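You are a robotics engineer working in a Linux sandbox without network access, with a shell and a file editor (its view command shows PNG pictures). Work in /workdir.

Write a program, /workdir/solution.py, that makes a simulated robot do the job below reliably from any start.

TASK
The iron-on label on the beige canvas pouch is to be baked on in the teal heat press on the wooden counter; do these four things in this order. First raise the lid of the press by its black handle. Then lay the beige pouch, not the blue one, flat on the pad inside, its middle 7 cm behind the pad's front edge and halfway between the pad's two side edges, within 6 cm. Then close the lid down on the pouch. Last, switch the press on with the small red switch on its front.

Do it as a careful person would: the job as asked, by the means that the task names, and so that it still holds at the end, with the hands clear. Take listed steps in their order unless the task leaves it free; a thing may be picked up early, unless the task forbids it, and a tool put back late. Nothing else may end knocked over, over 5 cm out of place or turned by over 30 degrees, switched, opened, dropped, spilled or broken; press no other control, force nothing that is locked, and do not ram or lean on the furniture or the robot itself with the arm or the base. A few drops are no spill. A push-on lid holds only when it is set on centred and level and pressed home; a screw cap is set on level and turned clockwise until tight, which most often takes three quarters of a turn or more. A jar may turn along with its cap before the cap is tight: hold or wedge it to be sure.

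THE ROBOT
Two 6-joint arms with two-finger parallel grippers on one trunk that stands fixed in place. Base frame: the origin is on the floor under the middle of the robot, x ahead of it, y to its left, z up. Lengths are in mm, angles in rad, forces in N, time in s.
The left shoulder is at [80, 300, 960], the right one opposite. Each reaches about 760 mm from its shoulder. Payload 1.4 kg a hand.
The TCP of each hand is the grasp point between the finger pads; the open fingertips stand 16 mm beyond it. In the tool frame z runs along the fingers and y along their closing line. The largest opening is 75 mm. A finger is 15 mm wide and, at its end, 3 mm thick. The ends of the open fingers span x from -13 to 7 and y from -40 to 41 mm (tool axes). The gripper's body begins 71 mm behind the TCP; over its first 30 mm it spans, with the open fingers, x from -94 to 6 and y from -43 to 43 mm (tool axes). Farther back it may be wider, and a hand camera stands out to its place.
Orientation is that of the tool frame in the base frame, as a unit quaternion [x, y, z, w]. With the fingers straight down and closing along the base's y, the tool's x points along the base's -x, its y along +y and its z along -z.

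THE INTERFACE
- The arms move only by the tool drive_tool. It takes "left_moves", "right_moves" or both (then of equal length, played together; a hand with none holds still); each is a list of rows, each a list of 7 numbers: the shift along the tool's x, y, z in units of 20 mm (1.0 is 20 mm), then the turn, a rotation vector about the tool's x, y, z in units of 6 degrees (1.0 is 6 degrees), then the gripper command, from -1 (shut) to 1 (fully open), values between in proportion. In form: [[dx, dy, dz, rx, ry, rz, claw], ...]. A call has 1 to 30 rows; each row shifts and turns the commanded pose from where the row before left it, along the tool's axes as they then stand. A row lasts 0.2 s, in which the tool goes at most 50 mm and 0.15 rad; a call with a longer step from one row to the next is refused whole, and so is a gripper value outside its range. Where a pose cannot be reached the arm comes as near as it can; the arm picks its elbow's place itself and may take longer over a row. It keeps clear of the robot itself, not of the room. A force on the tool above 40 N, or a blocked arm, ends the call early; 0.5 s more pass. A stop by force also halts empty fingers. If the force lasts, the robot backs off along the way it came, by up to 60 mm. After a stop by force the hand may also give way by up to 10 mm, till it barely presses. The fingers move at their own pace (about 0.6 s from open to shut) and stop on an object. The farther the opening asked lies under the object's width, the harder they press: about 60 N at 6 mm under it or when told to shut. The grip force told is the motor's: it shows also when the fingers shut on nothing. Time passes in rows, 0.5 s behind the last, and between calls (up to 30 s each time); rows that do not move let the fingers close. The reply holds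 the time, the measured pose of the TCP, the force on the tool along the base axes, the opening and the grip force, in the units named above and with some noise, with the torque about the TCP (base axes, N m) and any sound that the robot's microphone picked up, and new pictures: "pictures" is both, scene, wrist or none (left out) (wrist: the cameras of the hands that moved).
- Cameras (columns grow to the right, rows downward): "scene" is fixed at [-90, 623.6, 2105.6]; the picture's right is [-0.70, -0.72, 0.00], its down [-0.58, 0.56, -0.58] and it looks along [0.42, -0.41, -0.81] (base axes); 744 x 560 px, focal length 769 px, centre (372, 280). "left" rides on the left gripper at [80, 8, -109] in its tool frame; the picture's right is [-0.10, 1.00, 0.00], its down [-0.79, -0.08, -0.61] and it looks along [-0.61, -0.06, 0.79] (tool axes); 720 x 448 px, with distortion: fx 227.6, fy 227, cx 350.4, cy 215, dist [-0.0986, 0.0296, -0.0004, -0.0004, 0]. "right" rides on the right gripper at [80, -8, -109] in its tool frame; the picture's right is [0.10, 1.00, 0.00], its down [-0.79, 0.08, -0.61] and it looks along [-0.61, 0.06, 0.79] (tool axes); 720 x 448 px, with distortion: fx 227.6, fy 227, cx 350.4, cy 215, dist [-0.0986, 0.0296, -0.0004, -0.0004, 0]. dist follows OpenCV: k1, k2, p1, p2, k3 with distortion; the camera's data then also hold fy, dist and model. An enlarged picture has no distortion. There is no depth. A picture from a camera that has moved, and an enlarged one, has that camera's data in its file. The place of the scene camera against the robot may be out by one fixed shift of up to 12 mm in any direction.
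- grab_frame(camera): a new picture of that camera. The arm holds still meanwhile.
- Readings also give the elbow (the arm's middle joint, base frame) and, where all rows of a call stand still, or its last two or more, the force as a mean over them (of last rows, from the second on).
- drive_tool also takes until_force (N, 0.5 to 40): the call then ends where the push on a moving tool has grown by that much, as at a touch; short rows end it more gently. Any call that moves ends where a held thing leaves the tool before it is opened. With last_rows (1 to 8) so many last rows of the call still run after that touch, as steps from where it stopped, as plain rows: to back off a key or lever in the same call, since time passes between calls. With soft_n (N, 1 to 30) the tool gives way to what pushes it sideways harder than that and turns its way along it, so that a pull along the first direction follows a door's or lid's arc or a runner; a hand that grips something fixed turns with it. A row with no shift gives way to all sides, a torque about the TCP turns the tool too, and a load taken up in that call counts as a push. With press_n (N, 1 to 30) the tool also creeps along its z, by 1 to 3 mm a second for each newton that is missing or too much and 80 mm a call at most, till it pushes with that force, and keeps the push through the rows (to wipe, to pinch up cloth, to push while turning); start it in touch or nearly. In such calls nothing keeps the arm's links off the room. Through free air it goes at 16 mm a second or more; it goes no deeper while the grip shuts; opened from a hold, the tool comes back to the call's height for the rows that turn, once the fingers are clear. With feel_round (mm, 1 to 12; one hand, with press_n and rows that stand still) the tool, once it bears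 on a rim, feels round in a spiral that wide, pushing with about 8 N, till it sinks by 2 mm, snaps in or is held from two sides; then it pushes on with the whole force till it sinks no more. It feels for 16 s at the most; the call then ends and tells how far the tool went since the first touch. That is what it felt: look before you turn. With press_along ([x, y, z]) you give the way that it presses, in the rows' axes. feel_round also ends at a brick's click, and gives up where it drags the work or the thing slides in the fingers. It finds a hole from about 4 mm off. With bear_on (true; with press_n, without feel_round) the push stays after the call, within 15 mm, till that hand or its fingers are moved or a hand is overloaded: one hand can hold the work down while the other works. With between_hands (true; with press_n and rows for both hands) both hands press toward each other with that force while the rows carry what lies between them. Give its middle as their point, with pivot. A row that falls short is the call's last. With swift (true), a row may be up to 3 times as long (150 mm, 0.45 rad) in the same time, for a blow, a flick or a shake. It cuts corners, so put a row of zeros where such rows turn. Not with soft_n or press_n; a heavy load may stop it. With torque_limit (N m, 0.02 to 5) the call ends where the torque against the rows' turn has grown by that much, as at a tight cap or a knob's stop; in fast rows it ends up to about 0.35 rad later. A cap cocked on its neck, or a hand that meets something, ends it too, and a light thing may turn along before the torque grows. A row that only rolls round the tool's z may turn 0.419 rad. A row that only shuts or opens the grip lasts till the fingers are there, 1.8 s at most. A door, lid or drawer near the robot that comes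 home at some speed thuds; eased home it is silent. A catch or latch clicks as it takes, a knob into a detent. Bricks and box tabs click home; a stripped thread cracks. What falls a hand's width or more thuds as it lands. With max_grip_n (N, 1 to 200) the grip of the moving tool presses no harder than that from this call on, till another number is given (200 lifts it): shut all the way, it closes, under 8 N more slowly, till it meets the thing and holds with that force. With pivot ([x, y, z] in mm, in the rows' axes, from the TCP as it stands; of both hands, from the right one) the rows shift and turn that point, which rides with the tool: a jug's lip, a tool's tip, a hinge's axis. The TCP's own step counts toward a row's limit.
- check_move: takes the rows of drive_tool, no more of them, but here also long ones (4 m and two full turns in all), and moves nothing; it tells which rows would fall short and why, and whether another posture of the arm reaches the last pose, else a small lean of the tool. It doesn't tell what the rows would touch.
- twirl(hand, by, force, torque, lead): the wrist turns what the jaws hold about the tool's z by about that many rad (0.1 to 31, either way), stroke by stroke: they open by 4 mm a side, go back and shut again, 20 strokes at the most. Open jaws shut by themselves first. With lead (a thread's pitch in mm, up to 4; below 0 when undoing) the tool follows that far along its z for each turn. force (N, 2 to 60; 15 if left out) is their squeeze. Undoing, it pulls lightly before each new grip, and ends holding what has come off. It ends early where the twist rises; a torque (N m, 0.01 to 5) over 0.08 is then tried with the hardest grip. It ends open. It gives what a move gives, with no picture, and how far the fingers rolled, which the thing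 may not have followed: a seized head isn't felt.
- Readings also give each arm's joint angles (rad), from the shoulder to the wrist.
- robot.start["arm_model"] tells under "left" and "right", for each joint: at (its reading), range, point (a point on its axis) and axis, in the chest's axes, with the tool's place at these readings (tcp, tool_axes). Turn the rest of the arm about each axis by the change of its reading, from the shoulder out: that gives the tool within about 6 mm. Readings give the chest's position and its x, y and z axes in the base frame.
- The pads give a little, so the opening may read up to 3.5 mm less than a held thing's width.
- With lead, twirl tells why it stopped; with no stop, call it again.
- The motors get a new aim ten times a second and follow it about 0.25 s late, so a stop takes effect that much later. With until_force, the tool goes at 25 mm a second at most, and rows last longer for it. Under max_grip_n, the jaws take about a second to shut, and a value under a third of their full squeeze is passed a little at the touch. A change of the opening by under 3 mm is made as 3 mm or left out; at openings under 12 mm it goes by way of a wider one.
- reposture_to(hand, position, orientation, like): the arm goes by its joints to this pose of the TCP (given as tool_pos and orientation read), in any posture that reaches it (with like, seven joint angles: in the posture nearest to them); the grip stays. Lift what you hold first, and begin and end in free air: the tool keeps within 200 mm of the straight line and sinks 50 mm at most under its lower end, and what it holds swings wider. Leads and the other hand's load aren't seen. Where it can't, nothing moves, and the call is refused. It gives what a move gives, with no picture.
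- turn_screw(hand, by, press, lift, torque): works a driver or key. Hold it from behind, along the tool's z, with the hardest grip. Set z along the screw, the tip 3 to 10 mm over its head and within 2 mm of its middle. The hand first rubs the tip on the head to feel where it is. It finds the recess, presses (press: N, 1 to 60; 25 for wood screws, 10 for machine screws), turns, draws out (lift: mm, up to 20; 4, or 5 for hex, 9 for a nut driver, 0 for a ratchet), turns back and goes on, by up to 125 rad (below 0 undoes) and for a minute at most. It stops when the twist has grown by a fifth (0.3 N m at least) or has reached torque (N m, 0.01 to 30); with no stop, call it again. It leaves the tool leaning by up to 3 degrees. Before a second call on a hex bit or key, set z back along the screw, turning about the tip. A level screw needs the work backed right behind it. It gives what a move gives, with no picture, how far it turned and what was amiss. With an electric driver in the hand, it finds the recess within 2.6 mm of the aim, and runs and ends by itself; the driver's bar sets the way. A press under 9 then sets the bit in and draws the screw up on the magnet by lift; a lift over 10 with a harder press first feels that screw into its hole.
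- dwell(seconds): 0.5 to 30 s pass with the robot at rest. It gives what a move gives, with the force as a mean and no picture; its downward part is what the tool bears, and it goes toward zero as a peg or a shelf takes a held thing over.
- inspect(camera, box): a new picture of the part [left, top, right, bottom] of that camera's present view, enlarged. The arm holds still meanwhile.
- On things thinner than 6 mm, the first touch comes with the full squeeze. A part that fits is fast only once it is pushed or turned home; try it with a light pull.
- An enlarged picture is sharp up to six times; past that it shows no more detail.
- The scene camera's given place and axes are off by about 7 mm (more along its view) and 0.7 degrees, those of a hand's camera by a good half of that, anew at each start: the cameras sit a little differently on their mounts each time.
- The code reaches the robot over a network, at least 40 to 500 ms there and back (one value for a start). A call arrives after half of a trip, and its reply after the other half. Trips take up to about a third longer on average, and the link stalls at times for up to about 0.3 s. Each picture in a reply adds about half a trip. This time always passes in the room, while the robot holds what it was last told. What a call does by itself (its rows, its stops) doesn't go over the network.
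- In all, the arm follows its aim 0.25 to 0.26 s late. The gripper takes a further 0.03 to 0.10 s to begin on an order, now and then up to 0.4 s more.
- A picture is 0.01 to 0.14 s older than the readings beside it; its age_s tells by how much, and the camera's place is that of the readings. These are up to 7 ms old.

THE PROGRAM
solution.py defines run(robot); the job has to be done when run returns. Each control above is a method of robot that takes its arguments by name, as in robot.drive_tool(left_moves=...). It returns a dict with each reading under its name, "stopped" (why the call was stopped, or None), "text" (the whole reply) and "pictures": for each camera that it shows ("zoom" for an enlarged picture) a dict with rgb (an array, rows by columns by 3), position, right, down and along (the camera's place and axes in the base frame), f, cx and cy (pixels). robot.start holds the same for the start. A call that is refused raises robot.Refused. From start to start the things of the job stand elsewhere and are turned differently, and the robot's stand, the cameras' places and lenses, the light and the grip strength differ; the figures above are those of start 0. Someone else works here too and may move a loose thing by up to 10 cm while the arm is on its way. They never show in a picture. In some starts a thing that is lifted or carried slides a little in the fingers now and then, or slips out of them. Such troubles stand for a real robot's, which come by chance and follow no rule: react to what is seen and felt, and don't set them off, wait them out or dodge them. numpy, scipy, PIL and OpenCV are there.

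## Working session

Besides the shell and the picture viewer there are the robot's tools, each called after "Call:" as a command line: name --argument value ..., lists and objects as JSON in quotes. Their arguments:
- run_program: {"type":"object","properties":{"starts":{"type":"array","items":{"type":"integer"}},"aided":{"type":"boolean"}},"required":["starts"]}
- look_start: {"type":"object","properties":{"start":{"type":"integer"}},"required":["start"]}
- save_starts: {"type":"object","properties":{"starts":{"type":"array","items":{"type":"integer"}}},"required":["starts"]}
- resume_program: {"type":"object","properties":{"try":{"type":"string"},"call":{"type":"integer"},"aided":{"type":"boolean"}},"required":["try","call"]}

Start 0 reads:
time_s: 0.0
left_tool_pos: [307.0, 298.1, 884.9]
left_orientation: [0.005, 1.0, -0.003, 0.004]
left_contact_force: [-0.5, 0.1, 0.4]
left_wrist_torque: [-0.01, 0.0, -0.04]
left_width: 74.9
left_gripper_force: 0.1
left_joint angles: [0.005, 0.138, 0.0, 2.063, 0.934, 1.566, -0.005]
left_elbow: [115.8, 300.2, 1221.9]
right_tool_pos: [399.0, -298.7, 884.4]
right_orientation: [-0.005, 1.0, -0.001, 0.004]
right_contact_force: [0.6, 0.4, 0.1]
right_wrist_torque: [0.0, -0.03, 0.01]
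right_width: 74.9
right_gripper_force: 0.0
right_joint angles: [0.005, 0.468, 0.0, 1.628, 1.038, 1.573, -0.005]
right_elbow: [199.0, -298.8, 1196.0]
chest position: [0.1, 0.1, 960.0]
chest axes: [[1.0, 0.0, 0.0], [0.0, 1.0, 0.0], [0.0, 0.0, 1.0]]
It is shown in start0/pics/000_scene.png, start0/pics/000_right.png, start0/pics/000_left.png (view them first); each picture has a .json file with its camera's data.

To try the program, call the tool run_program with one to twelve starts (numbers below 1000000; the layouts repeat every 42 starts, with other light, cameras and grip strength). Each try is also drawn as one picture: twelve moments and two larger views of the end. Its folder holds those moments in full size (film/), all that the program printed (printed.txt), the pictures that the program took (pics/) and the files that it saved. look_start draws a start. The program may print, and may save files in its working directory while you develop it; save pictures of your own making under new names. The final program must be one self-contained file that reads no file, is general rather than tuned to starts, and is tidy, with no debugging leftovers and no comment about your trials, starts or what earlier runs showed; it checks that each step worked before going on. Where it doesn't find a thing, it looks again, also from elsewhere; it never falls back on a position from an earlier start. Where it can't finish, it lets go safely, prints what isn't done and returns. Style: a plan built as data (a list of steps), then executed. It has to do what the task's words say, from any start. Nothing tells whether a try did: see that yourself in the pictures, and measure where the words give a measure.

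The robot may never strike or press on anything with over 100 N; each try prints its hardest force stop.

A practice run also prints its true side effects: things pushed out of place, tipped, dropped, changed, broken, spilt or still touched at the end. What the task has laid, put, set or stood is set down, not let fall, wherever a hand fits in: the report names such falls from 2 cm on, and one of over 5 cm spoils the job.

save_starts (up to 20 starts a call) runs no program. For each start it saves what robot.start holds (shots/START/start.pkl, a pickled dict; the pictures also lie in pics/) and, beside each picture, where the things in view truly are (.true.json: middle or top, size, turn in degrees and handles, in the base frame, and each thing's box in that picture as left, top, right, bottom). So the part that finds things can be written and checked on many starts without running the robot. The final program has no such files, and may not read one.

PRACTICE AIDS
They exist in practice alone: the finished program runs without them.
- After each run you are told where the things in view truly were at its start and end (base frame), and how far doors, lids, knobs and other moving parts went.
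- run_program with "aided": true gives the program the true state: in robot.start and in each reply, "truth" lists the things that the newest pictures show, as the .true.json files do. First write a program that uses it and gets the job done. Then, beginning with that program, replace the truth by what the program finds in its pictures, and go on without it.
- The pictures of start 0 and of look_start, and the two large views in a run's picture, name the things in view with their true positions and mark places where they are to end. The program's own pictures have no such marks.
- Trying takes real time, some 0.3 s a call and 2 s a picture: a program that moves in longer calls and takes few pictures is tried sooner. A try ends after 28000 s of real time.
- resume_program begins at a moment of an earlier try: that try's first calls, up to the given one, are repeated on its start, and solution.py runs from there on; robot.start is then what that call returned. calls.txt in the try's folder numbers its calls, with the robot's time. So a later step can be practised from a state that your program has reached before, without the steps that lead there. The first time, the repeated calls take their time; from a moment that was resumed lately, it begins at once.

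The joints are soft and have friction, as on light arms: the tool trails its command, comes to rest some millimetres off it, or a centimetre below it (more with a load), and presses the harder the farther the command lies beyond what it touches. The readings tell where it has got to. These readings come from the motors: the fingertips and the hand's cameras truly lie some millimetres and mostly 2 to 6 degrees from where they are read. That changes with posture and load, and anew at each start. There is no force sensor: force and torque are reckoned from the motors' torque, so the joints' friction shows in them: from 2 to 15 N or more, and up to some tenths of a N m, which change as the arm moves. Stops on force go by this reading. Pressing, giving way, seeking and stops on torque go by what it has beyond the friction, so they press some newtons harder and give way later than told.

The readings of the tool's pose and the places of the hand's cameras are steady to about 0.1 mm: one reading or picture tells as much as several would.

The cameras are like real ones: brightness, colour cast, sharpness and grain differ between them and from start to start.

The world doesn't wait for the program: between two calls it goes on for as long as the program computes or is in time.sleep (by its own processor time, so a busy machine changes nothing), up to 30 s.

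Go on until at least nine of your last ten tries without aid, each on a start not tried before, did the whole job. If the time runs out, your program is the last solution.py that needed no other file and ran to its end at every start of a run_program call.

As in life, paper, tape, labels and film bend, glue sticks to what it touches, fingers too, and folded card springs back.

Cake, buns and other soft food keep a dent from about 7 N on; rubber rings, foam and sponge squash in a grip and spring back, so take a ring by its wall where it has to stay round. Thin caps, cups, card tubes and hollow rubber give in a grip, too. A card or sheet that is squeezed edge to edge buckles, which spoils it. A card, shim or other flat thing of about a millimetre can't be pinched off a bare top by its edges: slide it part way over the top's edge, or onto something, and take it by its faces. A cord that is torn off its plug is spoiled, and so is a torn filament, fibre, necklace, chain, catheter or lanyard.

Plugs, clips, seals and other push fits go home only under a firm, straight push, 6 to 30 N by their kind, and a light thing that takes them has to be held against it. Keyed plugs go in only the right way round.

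```bash
cd /workdir; ls -laR . | head -50; cat start0/pics/*.json; nproc; python3 -c "import cv2, scipy, numpy; print(cv2.__version__, scipy.__version__, numpy.__version__)"; pip list 2>/dev/null
```

```text
.:
total 16
drwxr-xr-x  4 agent agent 4096 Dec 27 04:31 .
drwxr-xr-x 22 root  root  4096 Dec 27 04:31 ..
drwxr-xr-x  2 agent agent 4096 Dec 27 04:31 pics
drwxr-xr-x  3 agent agent 4096 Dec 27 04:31 start0

./pics:
total 8
drwxr-xr-x 2 agent agent 4096 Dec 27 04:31 .
drwxr-xr-x 4 agent agent 4096 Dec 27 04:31 ..

./start0:
total 12
drwxr-xr-x 3 agent agent 4096 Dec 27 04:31 .
drwxr-xr-x 4 agent agent 4096 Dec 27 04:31 ..
drwxr-xr-x 2 agent agent 4096 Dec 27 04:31 pics

./start0/pics:
total 1484
drwxr-xr-x 2 agent agent   4096 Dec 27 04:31 .
drwxr-xr-x 3 agent agent   4096 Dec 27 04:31 ..
-rw-r--r-- 1 agent agent    276 Jan  1  1970 000_left.json
-rw-r--r-- 1 agent agent 381580 Jan  1  1970 000_left.png
-rw-r--r-- 1 agent agent    277 Jan  1  1970 000_right.json
-rw-r--r-- 1 agent agent 433465 Jan  1  1970 000_right.png
-rw-r--r-- 1 agent agent    196 Jan  1  1970 000_scene.json
-rw-r--r-- 1 agent agent 679713 Jan  1  1970 000_scene.png
{"position": [226.6, 306.7, 994.3], "right": [0.1083, 0.9941, -0.0035], "down": [0.7815, -0.083, 0.6183], "along": [0.6144, -0.0697, -0.7859], "f": 227.6, "cx": 350.4, "cy": 215.0, "fy": 227.0, "dist": [-0.0986, 0.0296, -0.0004, -0.0004, 0], "model": "radial", "age_s": 0.109}{"position": [317.9, -306.7, 993.0], "right": [-0.1071, 0.9943, -0.0028], "down": [0.7808, 0.0858, 0.6189], "along": [0.6155, 0.0641, -0.7855], "f": 227.6, "cx": 350.4, "cy": 215.0, "fy": 227.0, "dist": [-0.0986, 0.0296, -0.0004, -0.0004, 0], "model": "radial", "age_s": 0.103}{"position": [-90.0, 623.6, 2105.6], "right": [-0.6954, -0.7186, 0.0], "down": [-0.5834, 0.5646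, -0.5838], "along": [0.4195, -0.406, -0.8119], "f": 769.3, "cx": 372.0, "cy": 280.0, "age_s": 0.134}2
4.12.0 1.16.1 2.3.5
```

View /workdir/start0/pics/000_scene.png

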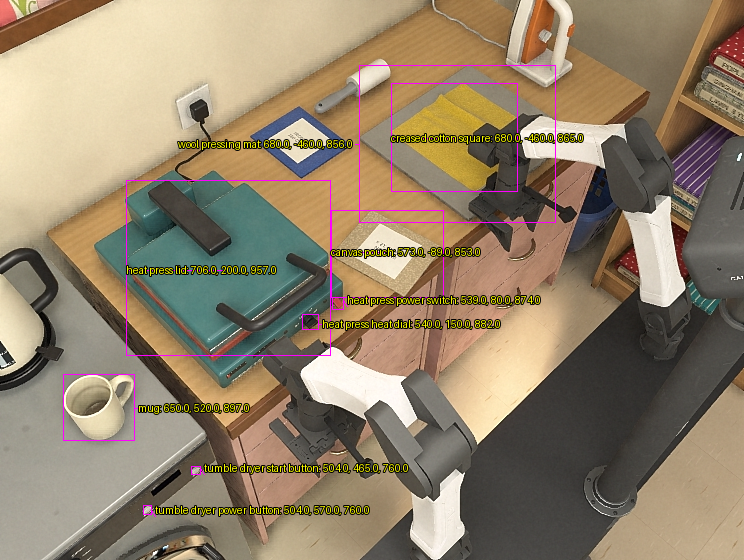

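View /workdir/start0/pics/000_left.png

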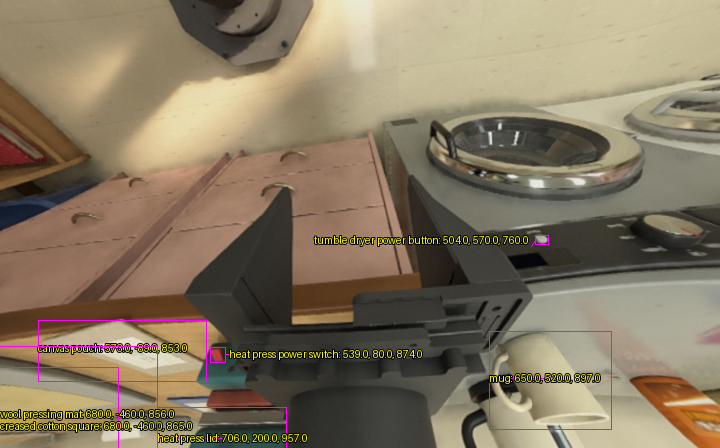

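View /workdir/start0/pics/000_right.png

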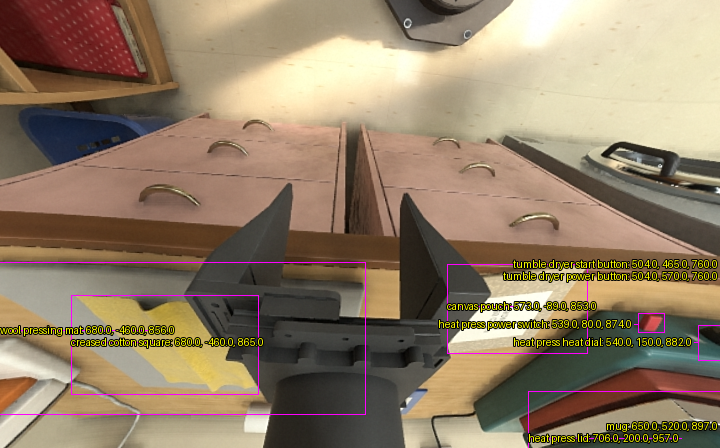

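Call:
save_starts --starts '[0,1,2,3,4,5,6,7,8,9,10,11,12,13,14,15,16,17,18,19]'

```text
shots/0: start.pkl, pics/000_scene.true.json, pics/000_right.true.json, pics/000_left.true.json
shots/1: start.pkl, pics/000_scene.true.json, pics/000_right.true.json, pics/000_left.true.json
shots/2: start.pkl, pics/000_scene.true.json, pics/000_right.true.json, pics/000_left.true.json
shots/3: start.pkl, pics/000_scene.true.json, pics/000_right.true.json, pics/000_left.true.json
shots/4: start.pkl, pics/000_scene.true.json, pics/000_right.true.json, pics/000_left.true.json
shots/5: start.pkl, pics/000_scene.true.json, pics/000_right.true.json, pics/000_left.true.json
shots/6: start.pkl, pics/000_scene.true.json, pics/000_right.true.json, pics/000_left.true.json
shots/7: start.pkl, pics/000_scene.true.json, pics/000_right.true.json, pics/000_left.true.json
shots/8: start.pkl, pics/000_scene.true.json, pics/000_right.true.json, pics/000_left.true.json
shots/9: start.pkl, pics/000_scene.true.json, pics/000_right.true.json, pics/000_left.true.json
shots/10: start.pkl, pics/000_scene.true.json, pics/000_right.true.json, pics/000_left.true.json
shots/11: start.pkl, pics/000_scene.true.json, pics/000_right.true.json, pics/000_left.true.json
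shots/12: start.pkl, pics/000_scene.true.json, pics/000_right.true.json, pics/000_left.true.json
shots/13: start.pkl, pics/000_scene.true.json, pics/000_right.true.json, pics/000_left.true.json
shots/14: start.pkl, pics/000_scene.true.json, pics/000_right.true.json, pics/000_left.true.json
shots/15: start.pkl, pics/000_scene.true.json, pics/000_right.true.json, pics/000_left.true.json
shots/16: start.pkl, pics/000_scene.true.json, pics/000_right.true.json, pics/000_left.true.json
shots/17: start.pkl, pics/000_scene.true.json, pics/000_right.true.json, pics/000_left.true.json
shots/18: start.pkl, pics/000_scene.true.json, pics/000_right.true.json, pics/000_left.true.json
shots/19: start.pkl, pics/000_scene.true.json, pics/000_right.true.json, pics/000_left.true.json
```

```bash
cd /workdir; ls -la shots/0 shots/0/pics; cat shots/0/pics/000_scene.true.json; python3 -c "
import pickle
s=pickle.load(open('shots/0/start.pkl','rb'))
for k,v in s.items():
    if k=='pictures':
        for c,p in v.items(): print(c,{a:(b.shape if a=='rgb' else b) for a,b in p.items()})
    else: print(k,':',v)
"
```

```text
shots/0:
total 3128
drwxr-xr-x  3 agent agent    4096 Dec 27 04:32 .
drwxr-xr-x 22 agent agent    4096 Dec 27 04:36 ..
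drwxr-xr-x  2 agent agent    4096 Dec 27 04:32 pics
-rw-r--r--  1 agent agent 3190203 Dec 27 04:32 start.pkl

shots/0/pics:
total 1520
drwxr-xr-x 2 agent agent   4096 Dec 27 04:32 .
drwxr-xr-x 3 agent agent   4096 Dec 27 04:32 ..
-rw-r--r-- 1 agent agent    276 Jan  1  1970 000_left.json
-rw-r--r-- 1 agent agent 385174 Jan  1  1970 000_left.png
-rw-r--r-- 1 agent agent   2045 Jan  1  1970 000_left.true.json
-rw-r--r-- 1 agent agent    277 Jan  1  1970 000_right.json
-rw-r--r-- 1 agent agent 438929 Jan  1  1970 000_right.png
-rw-r--r-- 1 agent agent   2106 Jan  1  1970 000_right.true.json
-rw-r--r-- 1 agent agent    196 Jan  1  1970 000_scene.json
-rw-r--r-- 1 agent agent 688250 Jan  1  1970 000_scene.png
-rw-r--r-- 1 agent agent   2099 Jan  1  1970 000_scene.true.json
{"time_s": 0.0, "things": [{"name": "heat press lid", "centre": [706.0, 200.0, 957.0], "handles": [[520.0, 200.0, 1020.0]], "moves": "turns", "axis": [0.0, 1.0, 0.0], "pivot": [910.0, 200.0, 980.0], "now": -0.0, "shut_open": [0.0, 55.0], "box": [126, 180, 330, 355]}, {"name": "canvas pouch", "centre": [573.0, -89.0, 853.0], "size": [180.0, 150.0, 6.0], "yaw": 12.0, "tilt": 0, "foot_top_z": [850.0, 856.0], "box": [331, 210, 443, 297]}, {"name": "heat press power switch", "centre": [539.0, 80.0, 874.0], "handles": [[534.0, 80.0, 872.0]], "moves": "turns", "axis": [0.0, 1.0, 0.0], "pivot": [550.0, 80.0, 878.0], "now": -0.0, "shut_open": [0.0, 40.0], "box": [332, 297, 343, 309]}, {"name": "heat press heat dial", "centre": [540.0, 150.0, 882.0], "handles": [[534.0, 150.0, 882.0]], "moves": "turns", "axis": [1.0, 0.0, 0.0], "pivot": [550.0, 150.0, 882.0], "now": 0.0, "shut_open": [0.0, 180.0], "box": [302, 314, 318, 329]}, {"name": "tumble dryer start button", "centre": [504.0, 465.0, 760.0], "handles": [[502.0,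 465.0, 760.0]], "moves": "slides", "axis": [1.0, 0.0, 0.0], "now": -0.0, "shut_open": [0.0, 2.0], "box": [191, 466, 200, 474]}, {"name": "creased cotton square", "centre": [680.0, -460.0, 865.0], "corners": [[551.0, -583.0, 864.0], [809.0, -582.0, 865.0], [810.0, -335.0, 864.0], [552.0, -335.0, 867.0]], "top_z": 878.0, "own_corners": [[552.0, -335.0, 867.0], [551.0, -583.0, 864.0], [809.0, -582.0, 865.0], [810.0, -335.0, 864.0]], "lies_open": 0.99, "box": [391, 83, 517, 191]}, {"name": "wool pressing mat", "centre": [680.0, -460.0, 856.0], "size": [380.0, 340.0, 13.0], "yaw": -90.0, "tilt": 0, "foot_top_z": [850.0, 863.0], "box": [359, 65, 555, 222]}, {"name": "tumble dryer power button", "centre": [504.0, 570.0, 760.0], "handles": [[502.0, 570.0, 760.0]], "moves": "slides", "axis": [1.0, 0.0, 0.0], "now": -0.0, "shut_open": [0.0, 2.0], "box": [143, 505, 151, 514]}, {"name": "mug", "centre": [650.0, 520.0, 897.0], "size": [116.0, 78.0, 95.0], "yaw": -90.0, "tilt": 0, "foot_top_z": [850.0, 945.0], "handles": [[650.0, 466.0, 905.0]], "box": [63, 374, 134, 440]}]}stopped : None
text : time_s: 0.0
left_tool_pos: [307.0, 298.1, 884.9]
left_orientation: [0.005, 1.0, -0.003, 0.004]
left_contact_force: [-0.5, 0.1, 0.4]
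left_wrist_torque: [-0.01, 0.0, -0.04]
left_width: 74.9
left_gripper_force: 0.1
left_joint angles: [0.005, 0.138, 0.0, 2.063, 0.934, 1.566, -0.005]
left_elbow: [115.8, 300.2, 1221.9]
right_tool_pos: [399.0, -298.7, 884.4]
right_orientation: [-0.005, 1.0, -0.001, 0.004]
right_contact_force: [0.6, 0.4, 0.1]
right_wrist_torque: [0.0, -0.03, 0.01]
right_width: 74.9
right_gripper_force: 0.0
right_joint angles: [0.005, 0.468, 0.0, 1.628, 1.038, 1.573, -0.005]
right_elbow: [199.0, -298.8, 1196.0]
chest position: [0.1, 0.1, 960.0]
chest axes: [[1.0, 0.0, 0.0], [0.0, 1.0, 0.0], [0.0, 0.0, 1.0]]
time_s : 0.0
left_tool_pos : [307.0, 298.1, 884.9]
left_orientation : [0.005, 1.0, -0.003, 0.004]
left_contact_force : [-0.5, 0.1, 0.4]
left_wrist_torque : [-0.01, 0.0, -0.04]
left_width : 74.9
left_gripper_force : 0.1
left_joint angles : [0.005, 0.138, 0.0, 2.063, 0.934, 1.566, -0.005]
left_elbow : [115.8, 300.2, 1221.9]
right_tool_pos : [399.0, -298.7, 884.4]
right_orientation : [-0.005, 1.0, -0.001, 0.004]
right_contact_force : [0.6, 0.4, 0.1]
right_wrist_torque : [0.0, -0.03, 0.01]
right_width : 74.9
right_gripper_force : 0.0
right_joint angles : [0.005, 0.468, 0.0, 1.628, 1.038, 1.573, -0.005]
right_elbow : [199.0, -298.8, 1196.0]
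chest position : [0.1, 0.1, 960.0]
chest axes : [[1.0, 0.0, 0.0], [0.0, 1.0, 0.0], [0.0, 0.0, 1.0]]
scene {'position': array([ -90. ,  623.6, 2105.6]), 'right': array([-0.6954, -0.7186,  0.    ]), 'down': array([-0.5834,  0.5646, -0.5838]), 'along': array([ 0.4195, -0.406 , -0.8119]), 'f': 769.3, 'cx': 372.0, 'cy': 280.0, 'age_s': 0.134, 'rgb': (560, 744, 3)}
right {'position': array([ 317.9, -306.7,  993. ]), 'right': array([-0.1071,  0.9943, -0.0028]), 'down': array([0.7808, 0.0858, 0.6189]), 'along': array([ 0.6155,  0.0641, -0.7855]), 'f': 227.6, 'cx': 350.4, 'cy': 215.0, 'fy': 227.0, 'dist': array([-0.0986,  0.0296, -0.0004, -0.0004,  0.    ]), 'model': 'radial', 'age_s': 0.103, 'rgb': (448, 720, 3)}
left {'position': array([226.6, 306.7, 994.3]), 'right': array([ 0.1083,  0.9941, -0.0035]), 'down': array([ 0.7815, -0.083 ,  0.6183]), 'along': array([ 0.6144, -0.0697, -0.7859]), 'f': 227.6, 'cx': 350.4, 'cy': 215.0, 'fy': 227.0, 'dist': array([-0.0986,  0.0296, -0.0004, -0.0004,  0.    ]), 'model': 'radial', 'age_s': 0.109, 'rgb': (448, 720, 3)}
arm_model : {'left': {'at': [0.00506, 0.13718, 0.0, 2.06385, 0.93375, 1.56626, -0.00506], 'range': [[-2.58309, 3.01942], [-1.53589, 2.05949], [0.0, 0.0], [0.03491, 3.05433], [-1.53589, 1.53589], [0.03491, 3.10669], [-2.05949, 2.05949]], 'point': [[60.0, 300.0, -40.9], [80.0, 299.9, 0.0], [80.0, 299.9, 0.0], [116.1, 299.7, 261.5], [349.4, 298.5, 165.6], [389.4, 298.3, 91.9], [350.1, 298.4, 56.3]], 'axis': [[0.0, 0.0, -1.0], [0.0051, 1.0, 0.0], [0.0, 0.0, 0.0], [0.0051, 1.0, 0.0], [0.0051, 1.0, 0.0], [1.0, -0.0051, 0.0068], [-0.0068, 0.0046, 1.0]], 'slides': [False, False, False, False, False, False, False], 'tcp': [307.0, 298.2, -75.0], 'tool_axes': [[-0.9999, 0.0101, -0.0068], [0.0101, 0.9999, -0.0045], [0.0068, -0.0046, -1.0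]]}, 'right': {'at': [0.00541, 0.46757, 0.0, 1.62752, 1.0383, 1.57307, -0.00506], 'range': [[-2.58309, 3.01942], [-1.53589, 2.05949], [0.0, 0.0], [0.03491, 3.05433], [-1.53589, 1.53589], [0.03491, 3.10669], [-2.05949, 2.05949]], 'point': [[60.0, -300.0, -40.9], [80.0, -299.9, 0.0], [80.0, -299.9, 0.0], [199.0, -299.2, 235.7], [441.1, -297.9, 165.0], [481.2, -297.8, 91.3], [442.0, -298.0, 55.7]], 'axis': [[0.0, 0.0, 1.0], [-0.0053, 1.0, 0.0], [0.0, 0.0, 0.0], [-0.0053, 1.0, 0.0], [-0.0053, 1.0, 0.0], [-1.0, -0.0053, -0.0082], [0.0083, -0.0022, -1.0]], 'slides': [False, False, False, False, False, False, False], 'tcp': [399.1, -298.8, -75.7], 'tool_axes': [[-0.9999, -0.0105, -0.0082], [-0.0104, 0.9999, -0.0023], [0.0083, -0.0022, -1.0]]}}
```

```bash
cd /workdir; cat > summ.py <<'E'
import json,pickle,sys,glob,os
import numpy as np
from PIL import Image
ids=sorted(int(os.path.basename(d)) for d in glob.glob('shots/*'))
for i in ids:
    t=json.load(open(f'shots/{i}/pics/000_scene.true.json'))['things']
    s=pickle.load(open(f'shots/{i}/start.pkl','rb'))
    d={x['name']:x for x in t}
    l=d.get('heat press lid'); p=d.get('canvas pouch'); sw=d.get('heat press power switch')
    print(i,'lid',l and (l['handles'],l['pivot'],l['axis'],l['shut_open']),'pouch',p and (p['centre'],p['size'],p['yaw']),'sw',sw and sw['handles'], 'cam',s['scene']['position'] if 'scene' in s else s['pictures']['scene']['position'], s['left_tool_pos'],s['right_tool_pos'],s['chest position'])
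    print('    ',[ (n,d[n].get('centre')) for n in d if not n.startswith('heat') and n!='canvas pouch' and 'dryer' not in n])
E
python3 summ.py
python3 -c "
from PIL import Image
for k in range(0,20,6):
    W=Image.new('RGB',(744*3,560*2))
    for j in range(6):
        i=k+j
        if i<20: W.paste(Image.open(f'shots/{i}/pics/000_scene.png').resize((744,560)),(744*(j%3),560*(j//3)))
    W.save(f'pics/m{k}.png')
"
```

```text
0 lid ([[520.0, 200.0, 1020.0]], [910.0, 200.0, 980.0], [0.0, 1.0, 0.0], [0.0, 55.0]) pouch ([573.0, -89.0, 853.0], [180.0, 150.0, 6.0], 12.0) sw [[534.0, 80.0, 872.0]] cam [ -90.   623.6 2105.6] [307.0, 298.1, 884.9] [399.0, -298.7, 884.4] [0.1, 0.1, 960.0]
     [('creased cotton square', [680.0, -460.0, 865.0]), ('wool pressing mat', [680.0, -460.0, 856.0]), ('mug', [650.0, 520.0, 897.0])]
1 lid ([[520.0, 250.0, 1020.0]], [910.0, 250.0, 980.0], [0.0, 1.0, 0.0], [0.0, 55.0]) pouch ([624.0, -34.0, 853.0], [180.0, 150.0, 6.0], -179.0) sw [[534.0, 130.0, 872.0]] cam [ 181.5  498.5 1906.2] [305.4, 298.1, 887.5] [396.9, -300.1, 884.1] [-0.0, 0.2, 960.0]
     [('creased cotton square', [680.0, -410.0, 865.0]), ('wool pressing mat', [680.0, -410.0, 856.0]), ('mug', [650.0, 570.0, 897.0])]
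2 lid ([[520.0, 200.0, 1020.0]], [910.0, 200.0, 980.0], [0.0, 1.0, 0.0], [0.0, 55.0]) pouch ([578.0, -93.0, 853.0], [180.0, 150.0, 6.0], 169.0) sw [[534.0, 80.0, 872.0]] cam [ 772.7 -636.9 1739.2] [309.1, 298.1, 885.4] [397.0, -297.1, 884.1] [-0.2, -0.0, 959.9]
     [('creased cotton square', [680.0, -460.0, 865.0]), ('wool pressing mat', [680.0, -460.0, 856.0]), ('mug', [650.0, 520.0, 897.0])]
3 lid ([[520.0, 300.0, 1020.0]], [910.0, 300.0, 980.0], [0.0, 1.0, 0.0], [0.0, 55.0]) pouch ([584.0, -6.0, 853.0], [180.0, 150.0, 6.0], -84.0) sw [[534.0, 180.0, 872.0]] cam [ 471.2 -578.3 1853.9] [306.3, 298.2, 884.7] [396.3, -300.3, 884.0] [0.0, 0.0, 960.0]
     [('creased cotton square', [680.0, -360.0, 865.0]), ('wool pressing mat', [680.0, -360.0, 856.0])]
4 lid ([[520.0, 200.0, 1020.0]], [910.0, 200.0, 980.0], [0.0, 1.0, 0.0], [0.0, 55.0]) pouch ([638.0, -95.0, 853.0], [180.0, 150.0, 6.0], 81.0) sw [[534.0, 80.0, 872.0]] cam [ 829.5 -652.4 1693.2] [305.9, 299.0, 884.9] [398.1, -298.4, 884.2] [0.0, -0.1, 959.9]
     [('creased cotton square', [680.0, -460.0, 865.0]), ('wool pressing mat', [680.0, -460.0, 856.0]), ('mug', [650.0, 520.0, 897.0])]
5 lid ([[520.0, 200.0, 1020.0]], [910.0, 200.0, 980.0], [0.0, 1.0, 0.0], [0.0, 55.0]) pouch ([587.0, -100.0, 853.0], [180.0, 150.0, 6.0], -108.0) sw [[534.0, 80.0, 872.0]] cam [-232.4  504.5 2076.9] [305.5, 300.9, 884.7] [396.5, -300.6, 884.2] [0.1, -0.0, 960.1]
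     [('creased cotton square', [680.0, -460.0, 865.0]), ('wool pressing mat', [680.0, -460.0, 856.0]), ('mug', [650.0, 520.0, 897.0])]
6 lid ([[520.0, 200.0, 1020.0]], [910.0, 200.0, 980.0], [0.0, 1.0, 0.0], [0.0, 55.0]) pouch ([660.0, -93.0, 853.0], [180.0, 150.0, 6.0], 75.0) sw [[534.0, 80.0, 872.0]] cam [ 677.5 -698.7 1707.6] [308.6, 297.6, 885.5] [397.6, -300.0, 884.3] [-0.1, -0.1, 960.1]
     [('creased cotton square', [680.0, -460.0, 865.0]), ('wool pressing mat', [680.0, -460.0, 856.0]), ('mug', [650.0, 520.0, 897.0])]
7 lid ([[520.0, 150.0, 1020.0]], [910.0, 150.0, 980.0], [0.0, 1.0, 0.0], [0.0, 55.0]) pouch ([547.0, -140.0, 853.0], [180.0, 150.0, 6.0], -105.0) sw [[534.0, 30.0, 872.0]] cam [ 752.9 -572.7 1796.9] [399.4, 300.7, 885.2] [398.0, -300.5, 884.2] [-0.1, -0.1, 960.1]
     [('mug', [650.0, 470.0, 897.0]), ('creased cotton square', [680.0, -510.0, 865.0]), ('wool pressing mat', [680.0, -510.0, 856.0]), ('kettle switch', [803.0, 483.0, 888.0])]
8 lid ([[544.0, -191.0, 1020.0]], [820.0, -467.0, 980.0], [0.71, 0.71, 0.0], [0.0, 55.0]) pouch ([395.0, -467.0, 853.0], [180.0, 150.0, 6.0], 82.0) sw [[470.0, -286.0, 872.0]] cam [1021.3  289.5 1762.9] [396.4, 297.4, 884.6] [303.0, -298.6, 884.2] [0.1, 0.0, 959.9]
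     [('pressing bench top left drawer', [610.0, -440.0, 650.0])]
9 lid ([[520.0, 200.0, 1020.0]], [910.0, 200.0, 980.0], [0.0, 1.0, 0.0], [0.0, 55.0]) pouch ([624.0, -116.0, 853.0], [180.0, 150.0, 6.0], 88.0) sw [[534.0, 80.0, 872.0]] cam [ 114.3 -501.6 1815.2] [307.8, 298.0, 884.7] [396.2, -298.1, 884.1] [-0.0, 0.2, 960.0]
     [('creased cotton square', [680.0, -460.0, 865.0]), ('wool pressing mat', [680.0, -460.0, 856.0]), ('mug', [650.0, 520.0, 897.0])]
10 lid ([[520.0, 150.0, 1020.0]], [910.0, 150.0, 980.0], [0.0, 1.0, 0.0], [0.0, 55.0]) pouch ([590.0, -159.0, 853.0], [180.0, 150.0, 6.0], -18.0) sw [[534.0, 30.0, 872.0]] cam [ 374.2 -544.2 1860.6] [399.6, 301.6, 885.4] [397.9, -299.4, 884.3] [0.1, -0.1, 960.0]
     [('mug', [650.0, 470.0, 897.0]), ('creased cotton square', [680.0, -510.0, 865.0]), ('wool pressing mat', [680.0, -510.0, 856.0]), ('kettle switch', [803.0, 483.0, 888.0])]
11 lid ([[520.0, 200.0, 1020.0]], [910.0, 200.0, 980.0], [0.0, 1.0, 0.0], [0.0, 55.0]) pouch ([621.0, -115.0, 853.0], [180.0, 150.0, 6.0], -4.0) sw [[534.0, 80.0, 872.0]] cam [ -74.2  413.  1763.4] [305.1, 298.5, 888.7] [397.1, -300.4, 883.5] [0.0, 0.1, 959.8]
     [('creased cotton square', [680.0, -460.0, 865.0]), ('wool pressing mat', [680.0, -460.0, 856.0]), ('mug', [650.0, 520.0, 897.0])]
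12 lid ([[520.0, 200.0, 1020.0]], [910.0, 200.0, 980.0], [0.0, 1.0, 0.0], [0.0, 55.0]) pouch ([601.0, -87.0, 853.0], [180.0, 150.0, 6.0], -82.0) sw [[534.0, 80.0, 872.0]] cam [ 237.8 -593.3 1795.7] [393.8, 300.9, 890.1] [397.7, -298.4, 884.4] [0.1, -0.2, 960.0]
     [('creased cotton square', [680.0, -460.0, 865.0]), ('wool pressing mat', [680.0, -460.0, 856.0]), ('mug', [650.0, 520.0, 897.0])]
13 lid ([[520.0, 250.0, 1020.0]], [910.0, 250.0, 980.0], [0.0, 1.0, 0.0], [0.0, 55.0]) pouch ([586.0, -34.0, 853.0], [180.0, 150.0, 6.0], -152.0) sw [[534.0, 130.0, 872.0]] cam [ 252.8 -487.1 1886.8] [306.7, 298.2, 884.6] [396.2, -299.6, 884.1] [0.1, 0.2, 960.1]
     [('creased cotton square', [680.0, -410.0, 865.0]), ('wool pressing mat', [680.0, -410.0, 856.0]), ('mug', [650.0, 570.0, 897.0])]
14 lid ([[520.0, 200.0, 1020.0]], [910.0, 200.0, 980.0], [0.0, 1.0, 0.0], [0.0, 55.0]) pouch ([648.0, -95.0, 853.0], [180.0, 150.0, 6.0], -37.0) sw [[534.0, 80.0, 872.0]] cam [ 149.3 -541.5 1800.6] [306.9, 298.7, 884.6] [397.1, -296.9, 884.2] [0.1, 0.0, 960.1]
     [('creased cotton square', [680.0, -460.0, 865.0]), ('wool pressing mat', [680.0, -460.0, 856.0]), ('mug', [650.0, 520.0, 897.0])]
15 lid ([[520.0, 150.0, 1020.0]], [910.0, 150.0, 980.0], [0.0, 1.0, 0.0], [0.0, 55.0]) pouch ([646.0, -137.0, 853.0], [180.0, 150.0, 6.0], 16.0) sw [[534.0, 30.0, 872.0]] cam [-156.5  558.4 2066.7] [393.9, 301.1, 892.3] [395.5, -297.8, 885.4] [0.1, 0.1, 959.9]
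     [('mug', [650.0, 470.0, 897.0]), ('creased cotton square', [680.0, -510.0, 865.0]), ('wool pressing mat', [680.0, -510.0, 856.0]), ('kettle switch', [803.0, 483.0, 888.0])]
16 lid ([[520.0, 200.0, 1020.0]], [910.0, 200.0, 980.0], [0.0, 1.0, 0.0], [0.0, 55.0]) pouch ([611.0, -100.0, 853.0], [180.0, 150.0, 6.0], -59.0) sw [[534.0, 80.0, 872.0]] cam [ 255.9 -524.6 1860.9] [305.9, 298.1, 884.4] [396.2, -299.4, 884.0] [0.1, -0.0, 959.9]
     [('creased cotton square', [680.0, -460.0, 865.0]), ('wool pressing mat', [680.0, -460.0, 856.0]), ('mug', [650.0, 520.0, 897.0])]
17 lid ([[520.0, 250.0, 1020.0]], [910.0, 250.0, 980.0], [0.0, 1.0, 0.0], [0.0, 55.0]) pouch ([632.0, -52.0, 853.0], [180.0, 150.0, 6.0], 173.0) sw [[534.0, 130.0, 872.0]] cam [  41.3  498.4 1833.1] [306.4, 298.0, 884.7] [397.2, -300.8, 884.3] [-0.1, 0.0, 959.9]
     [('creased cotton square', [680.0, -410.0, 865.0]), ('wool pressing mat', [680.0, -410.0, 856.0]), ('mug', [650.0, 570.0, 897.0])]
18 lid ([[520.0, 200.0, 1020.0]], [910.0, 200.0, 980.0], [0.0, 1.0, 0.0], [0.0, 55.0]) pouch ([620.0, -120.0, 853.0], [180.0, 150.0, 6.0], 100.0) sw [[534.0, 80.0, 872.0]] cam [ 555.  -725.1 1700.7] [307.4, 297.9, 885.0] [398.0, -298.9, 884.3] [-0.1, -0.1, 960.1]
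     [('creased cotton square', [680.0, -460.0, 865.0]), ('wool pressing mat', [680.0, -460.0, 856.0]), ('mug', [650.0, 520.0, 897.0])]
19 lid ([[520.0, 200.0, 1020.0]], [910.0, 200.0, 980.0], [0.0, 1.0, 0.0], [0.0, 55.0]) pouch ([571.0, -112.0, 853.0], [180.0, 150.0, 6.0], -75.0) sw [[534.0, 80.0, 872.0]] cam [ 312.5 -640.2 1778. ] [307.7, 298.3, 885.4] [398.1, -300.2, 884.4] [0.2, 0.0, 960.0]
     [('creased cotton square', [680.0, -460.0, 865.0]), ('wool pressing mat', [680.0, -460.0, 856.0]), ('mug', [650.0, 520.0, 897.0])]
```

View /workdir/pics/m0.png

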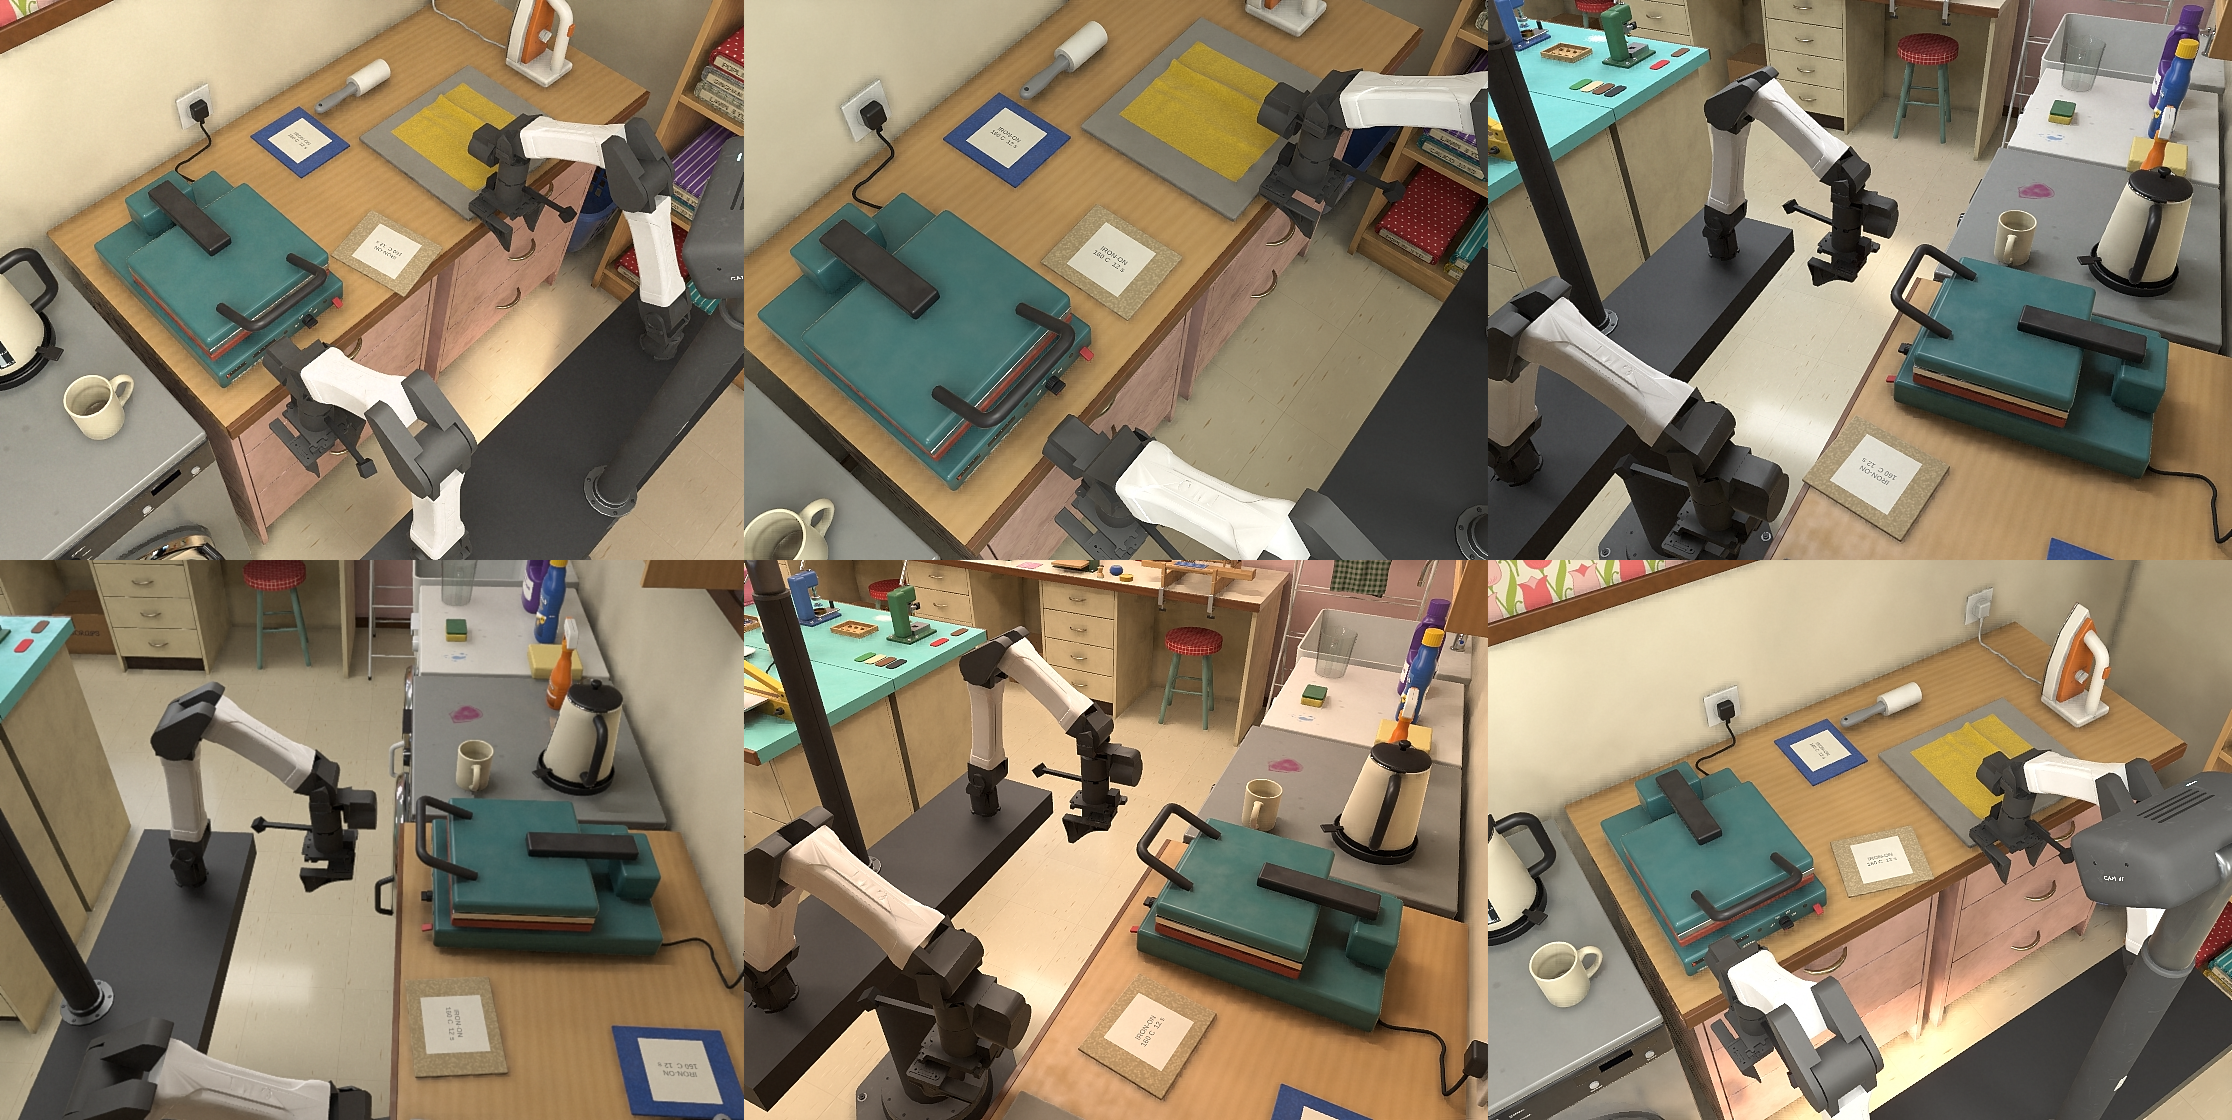

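View /workdir/pics/m6.png

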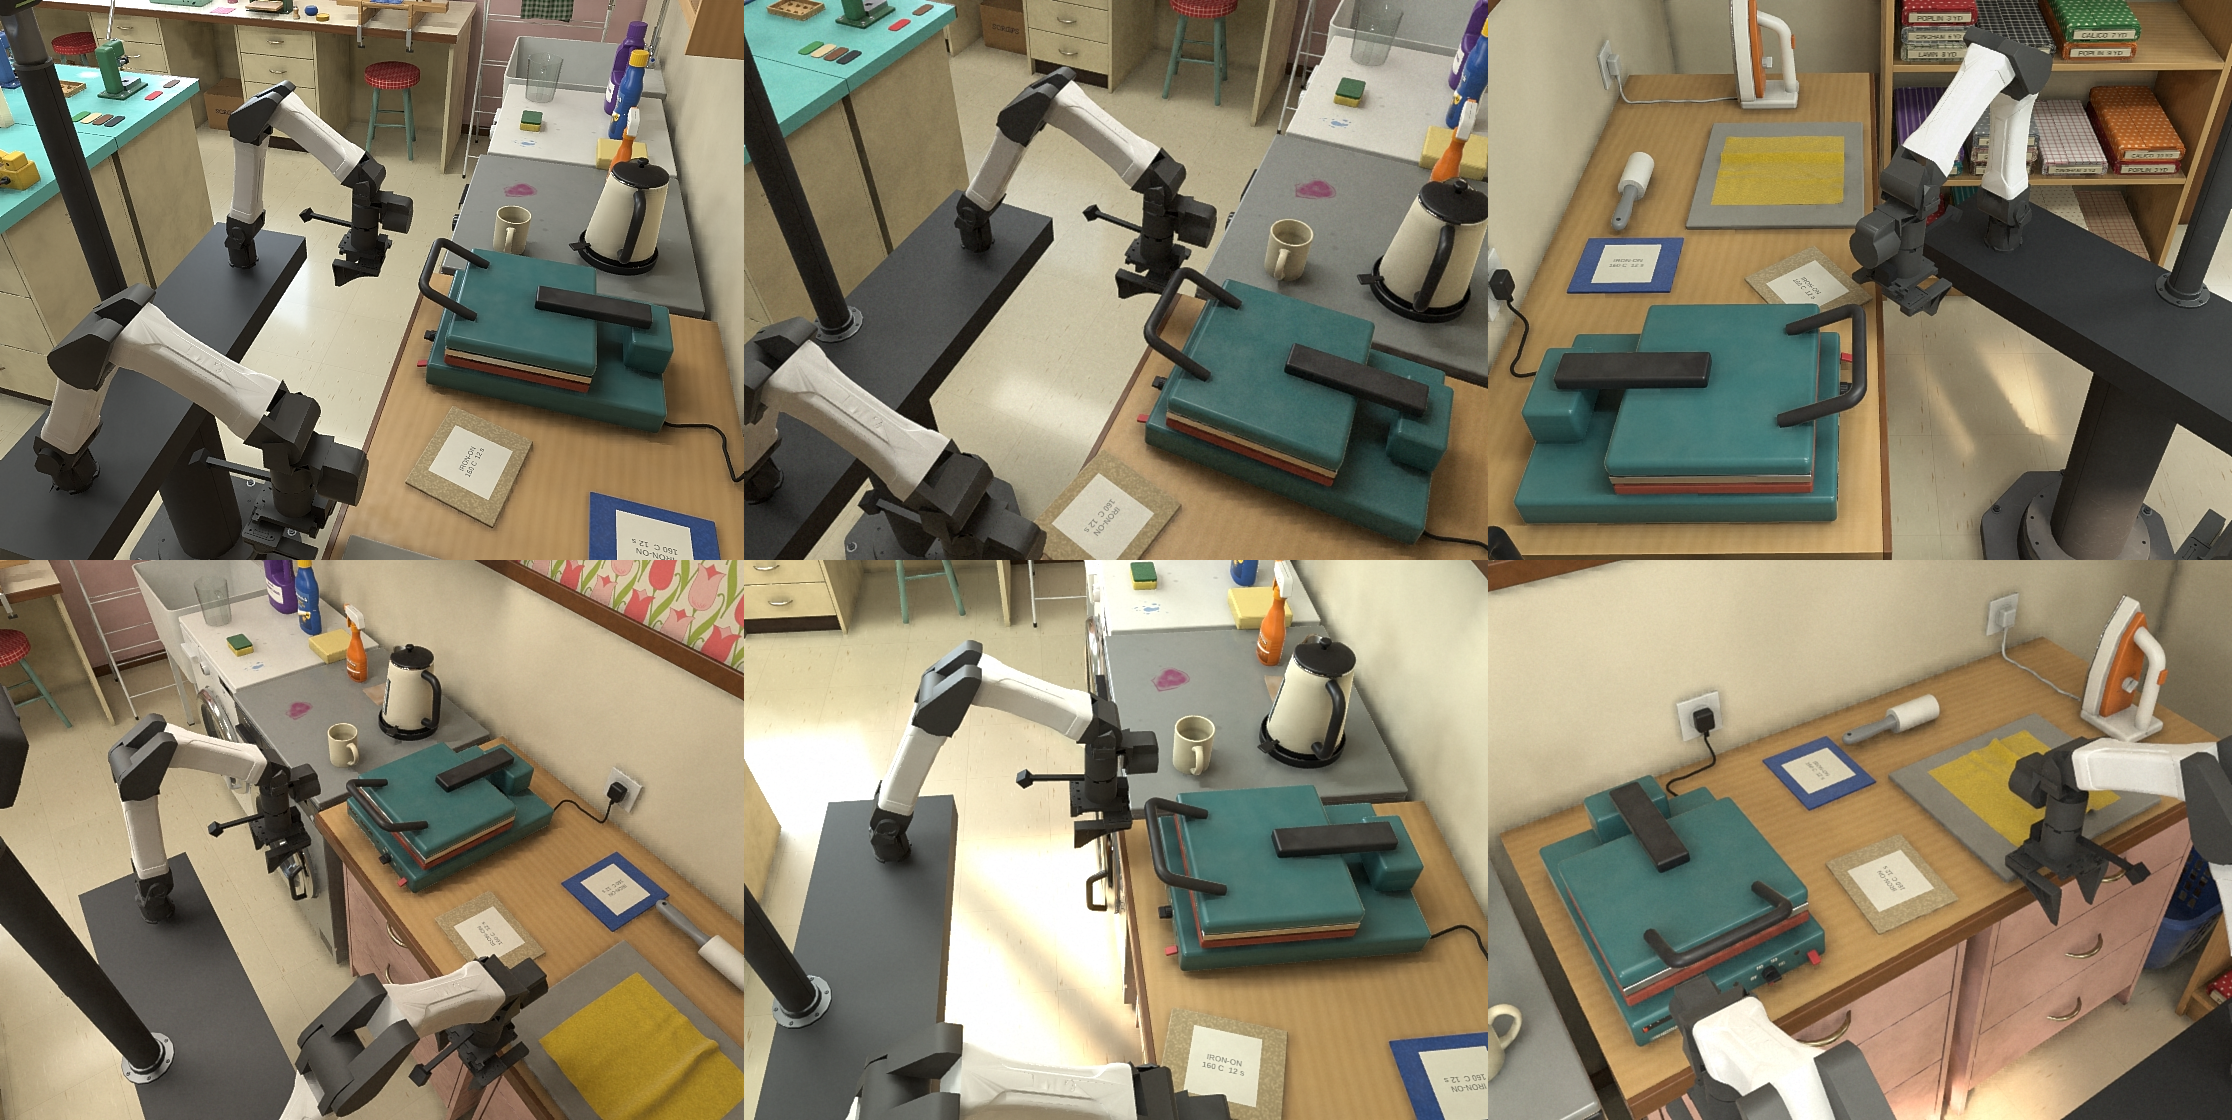

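Call:
save_starts --starts '[20,21,22,23,24,25,26,27,28,29,30,31,32,33,34,35,36,37,38,39]'

```text
shots/20: start.pkl, pics/000_scene.true.json, pics/000_right.true.json, pics/000_left.true.json
shots/21: start.pkl, pics/000_scene.true.json, pics/000_right.true.json, pics/000_left.true.json
shots/22: start.pkl, pics/000_scene.true.json, pics/000_right.true.json, pics/000_left.true.json
shots/23: start.pkl, pics/000_scene.true.json, pics/000_right.true.json, pics/000_left.true.json
shots/24: start.pkl, pics/000_scene.true.json, pics/000_right.true.json, pics/000_left.true.json
shots/25: start.pkl, pics/000_scene.true.json, pics/000_right.true.json, pics/000_left.true.json
shots/26: start.pkl, pics/000_scene.true.json, pics/000_right.true.json, pics/000_left.true.json
shots/27: start.pkl, pics/000_scene.true.json, pics/000_right.true.json, pics/000_left.true.json
shots/28: start.pkl, pics/000_scene.true.json, pics/000_right.true.json, pics/000_left.true.json
shots/29: start.pkl, pics/000_scene.true.json, pics/000_right.true.json, pics/000_left.true.json
shots/30: start.pkl, pics/000_scene.true.json, pics/000_right.true.json, pics/000_left.true.json
shots/31: start.pkl, pics/000_scene.true.json, pics/000_right.true.json, pics/000_left.true.json
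shots/32: start.pkl, pics/000_scene.true.json, pics/000_right.true.json, pics/000_left.true.json
shots/33: start.pkl, pics/000_scene.true.json, pics/000_right.true.json, pics/000_left.true.json
shots/34: start.pkl, pics/000_scene.true.json, pics/000_right.true.json, pics/000_left.true.json
shots/35: start.pkl, pics/000_scene.true.json, pics/000_right.true.json, pics/000_left.true.json
shots/36: start.pkl, pics/000_scene.true.json, pics/000_right.true.json, pics/000_left.true.json
shots/37: start.pkl, pics/000_scene.true.json, pics/000_right.true.json, pics/000_left.true.json
shots/38: start.pkl, pics/000_scene.true.json, pics/000_right.true.json, pics/000_left.true.json
shots/39: start.pkl, pics/000_scene.true.json, pics/000_right.true.json, pics/000_left.true.json
```

Call:
save_starts --starts '[40,41,42,50]'

```text
shots/40: start.pkl, pics/000_scene.true.json, pics/000_right.true.json, pics/000_left.true.json
shots/41: start.pkl, pics/000_scene.true.json, pics/000_right.true.json, pics/000_left.true.json
shots/42: start.pkl, pics/000_scene.true.json, pics/000_right.true.json, pics/000_left.true.json
shots/50: start.pkl, pics/000_scene.true.json, pics/000_right.true.json, pics/000_left.true.json
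```

```bash
cd /workdir; cat > summ.py <<'E'
import json,pickle,sys,glob,os
import numpy as np
ids=sorted(int(os.path.basename(d)) for d in glob.glob('shots/*'))
for i in ids:
    d={}
    for c in ('left','right','scene'):
        for x in json.load(open(f'shots/{i}/pics/000_{c}.true.json'))['things']: d[x['name']]=x
    s=pickle.load(open(f'shots/{i}/start.pkl','rb'))
    l=d.get('heat press lid'); p=d.get('canvas pouch')
    h=np.array(l['handles'][0]); ax=np.array(l['axis']); ax/=np.linalg.norm(ax); u=np.array([ax[1],-ax[0],0])
    rel=np.array(p['centre'])-h
    yaw=np.degrees(np.arctan2(u[1],u[0]))
    print(i,'H',h[:2],'yaw %.0f'%yaw,'pouch',p['centre'][:2],'rel %.0f %.0f yaw %.0f'%(rel@u,rel@ax,(p['yaw']-yaw+90)%180-90),'cam',s['scene']['position'].round(),s['scene']['f'], 'L',np.round(s['left_tool_pos']),'R',np.round(s['right_tool_pos']))
E
python3 summ.py
```

```text
Traceback (most recent call last):
  File "/workdir/summ.py", line 13, in <module>
    print(i,'H',h[:2],'yaw %.0f'%yaw,'pouch',p['centre'][:2],'rel %.0f %.0f yaw %.0f'%(rel@u,rel@ax,(p['yaw']-yaw+90)%180-90),'cam',s['scene']['position'].round(),s['scene']['f'], 'L',np.round(s['left_tool_pos']),'R',np.round(s['right_tool_pos']))
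                                                                                                                                    ~^^^^^^^^^
KeyError: 'scene'
```

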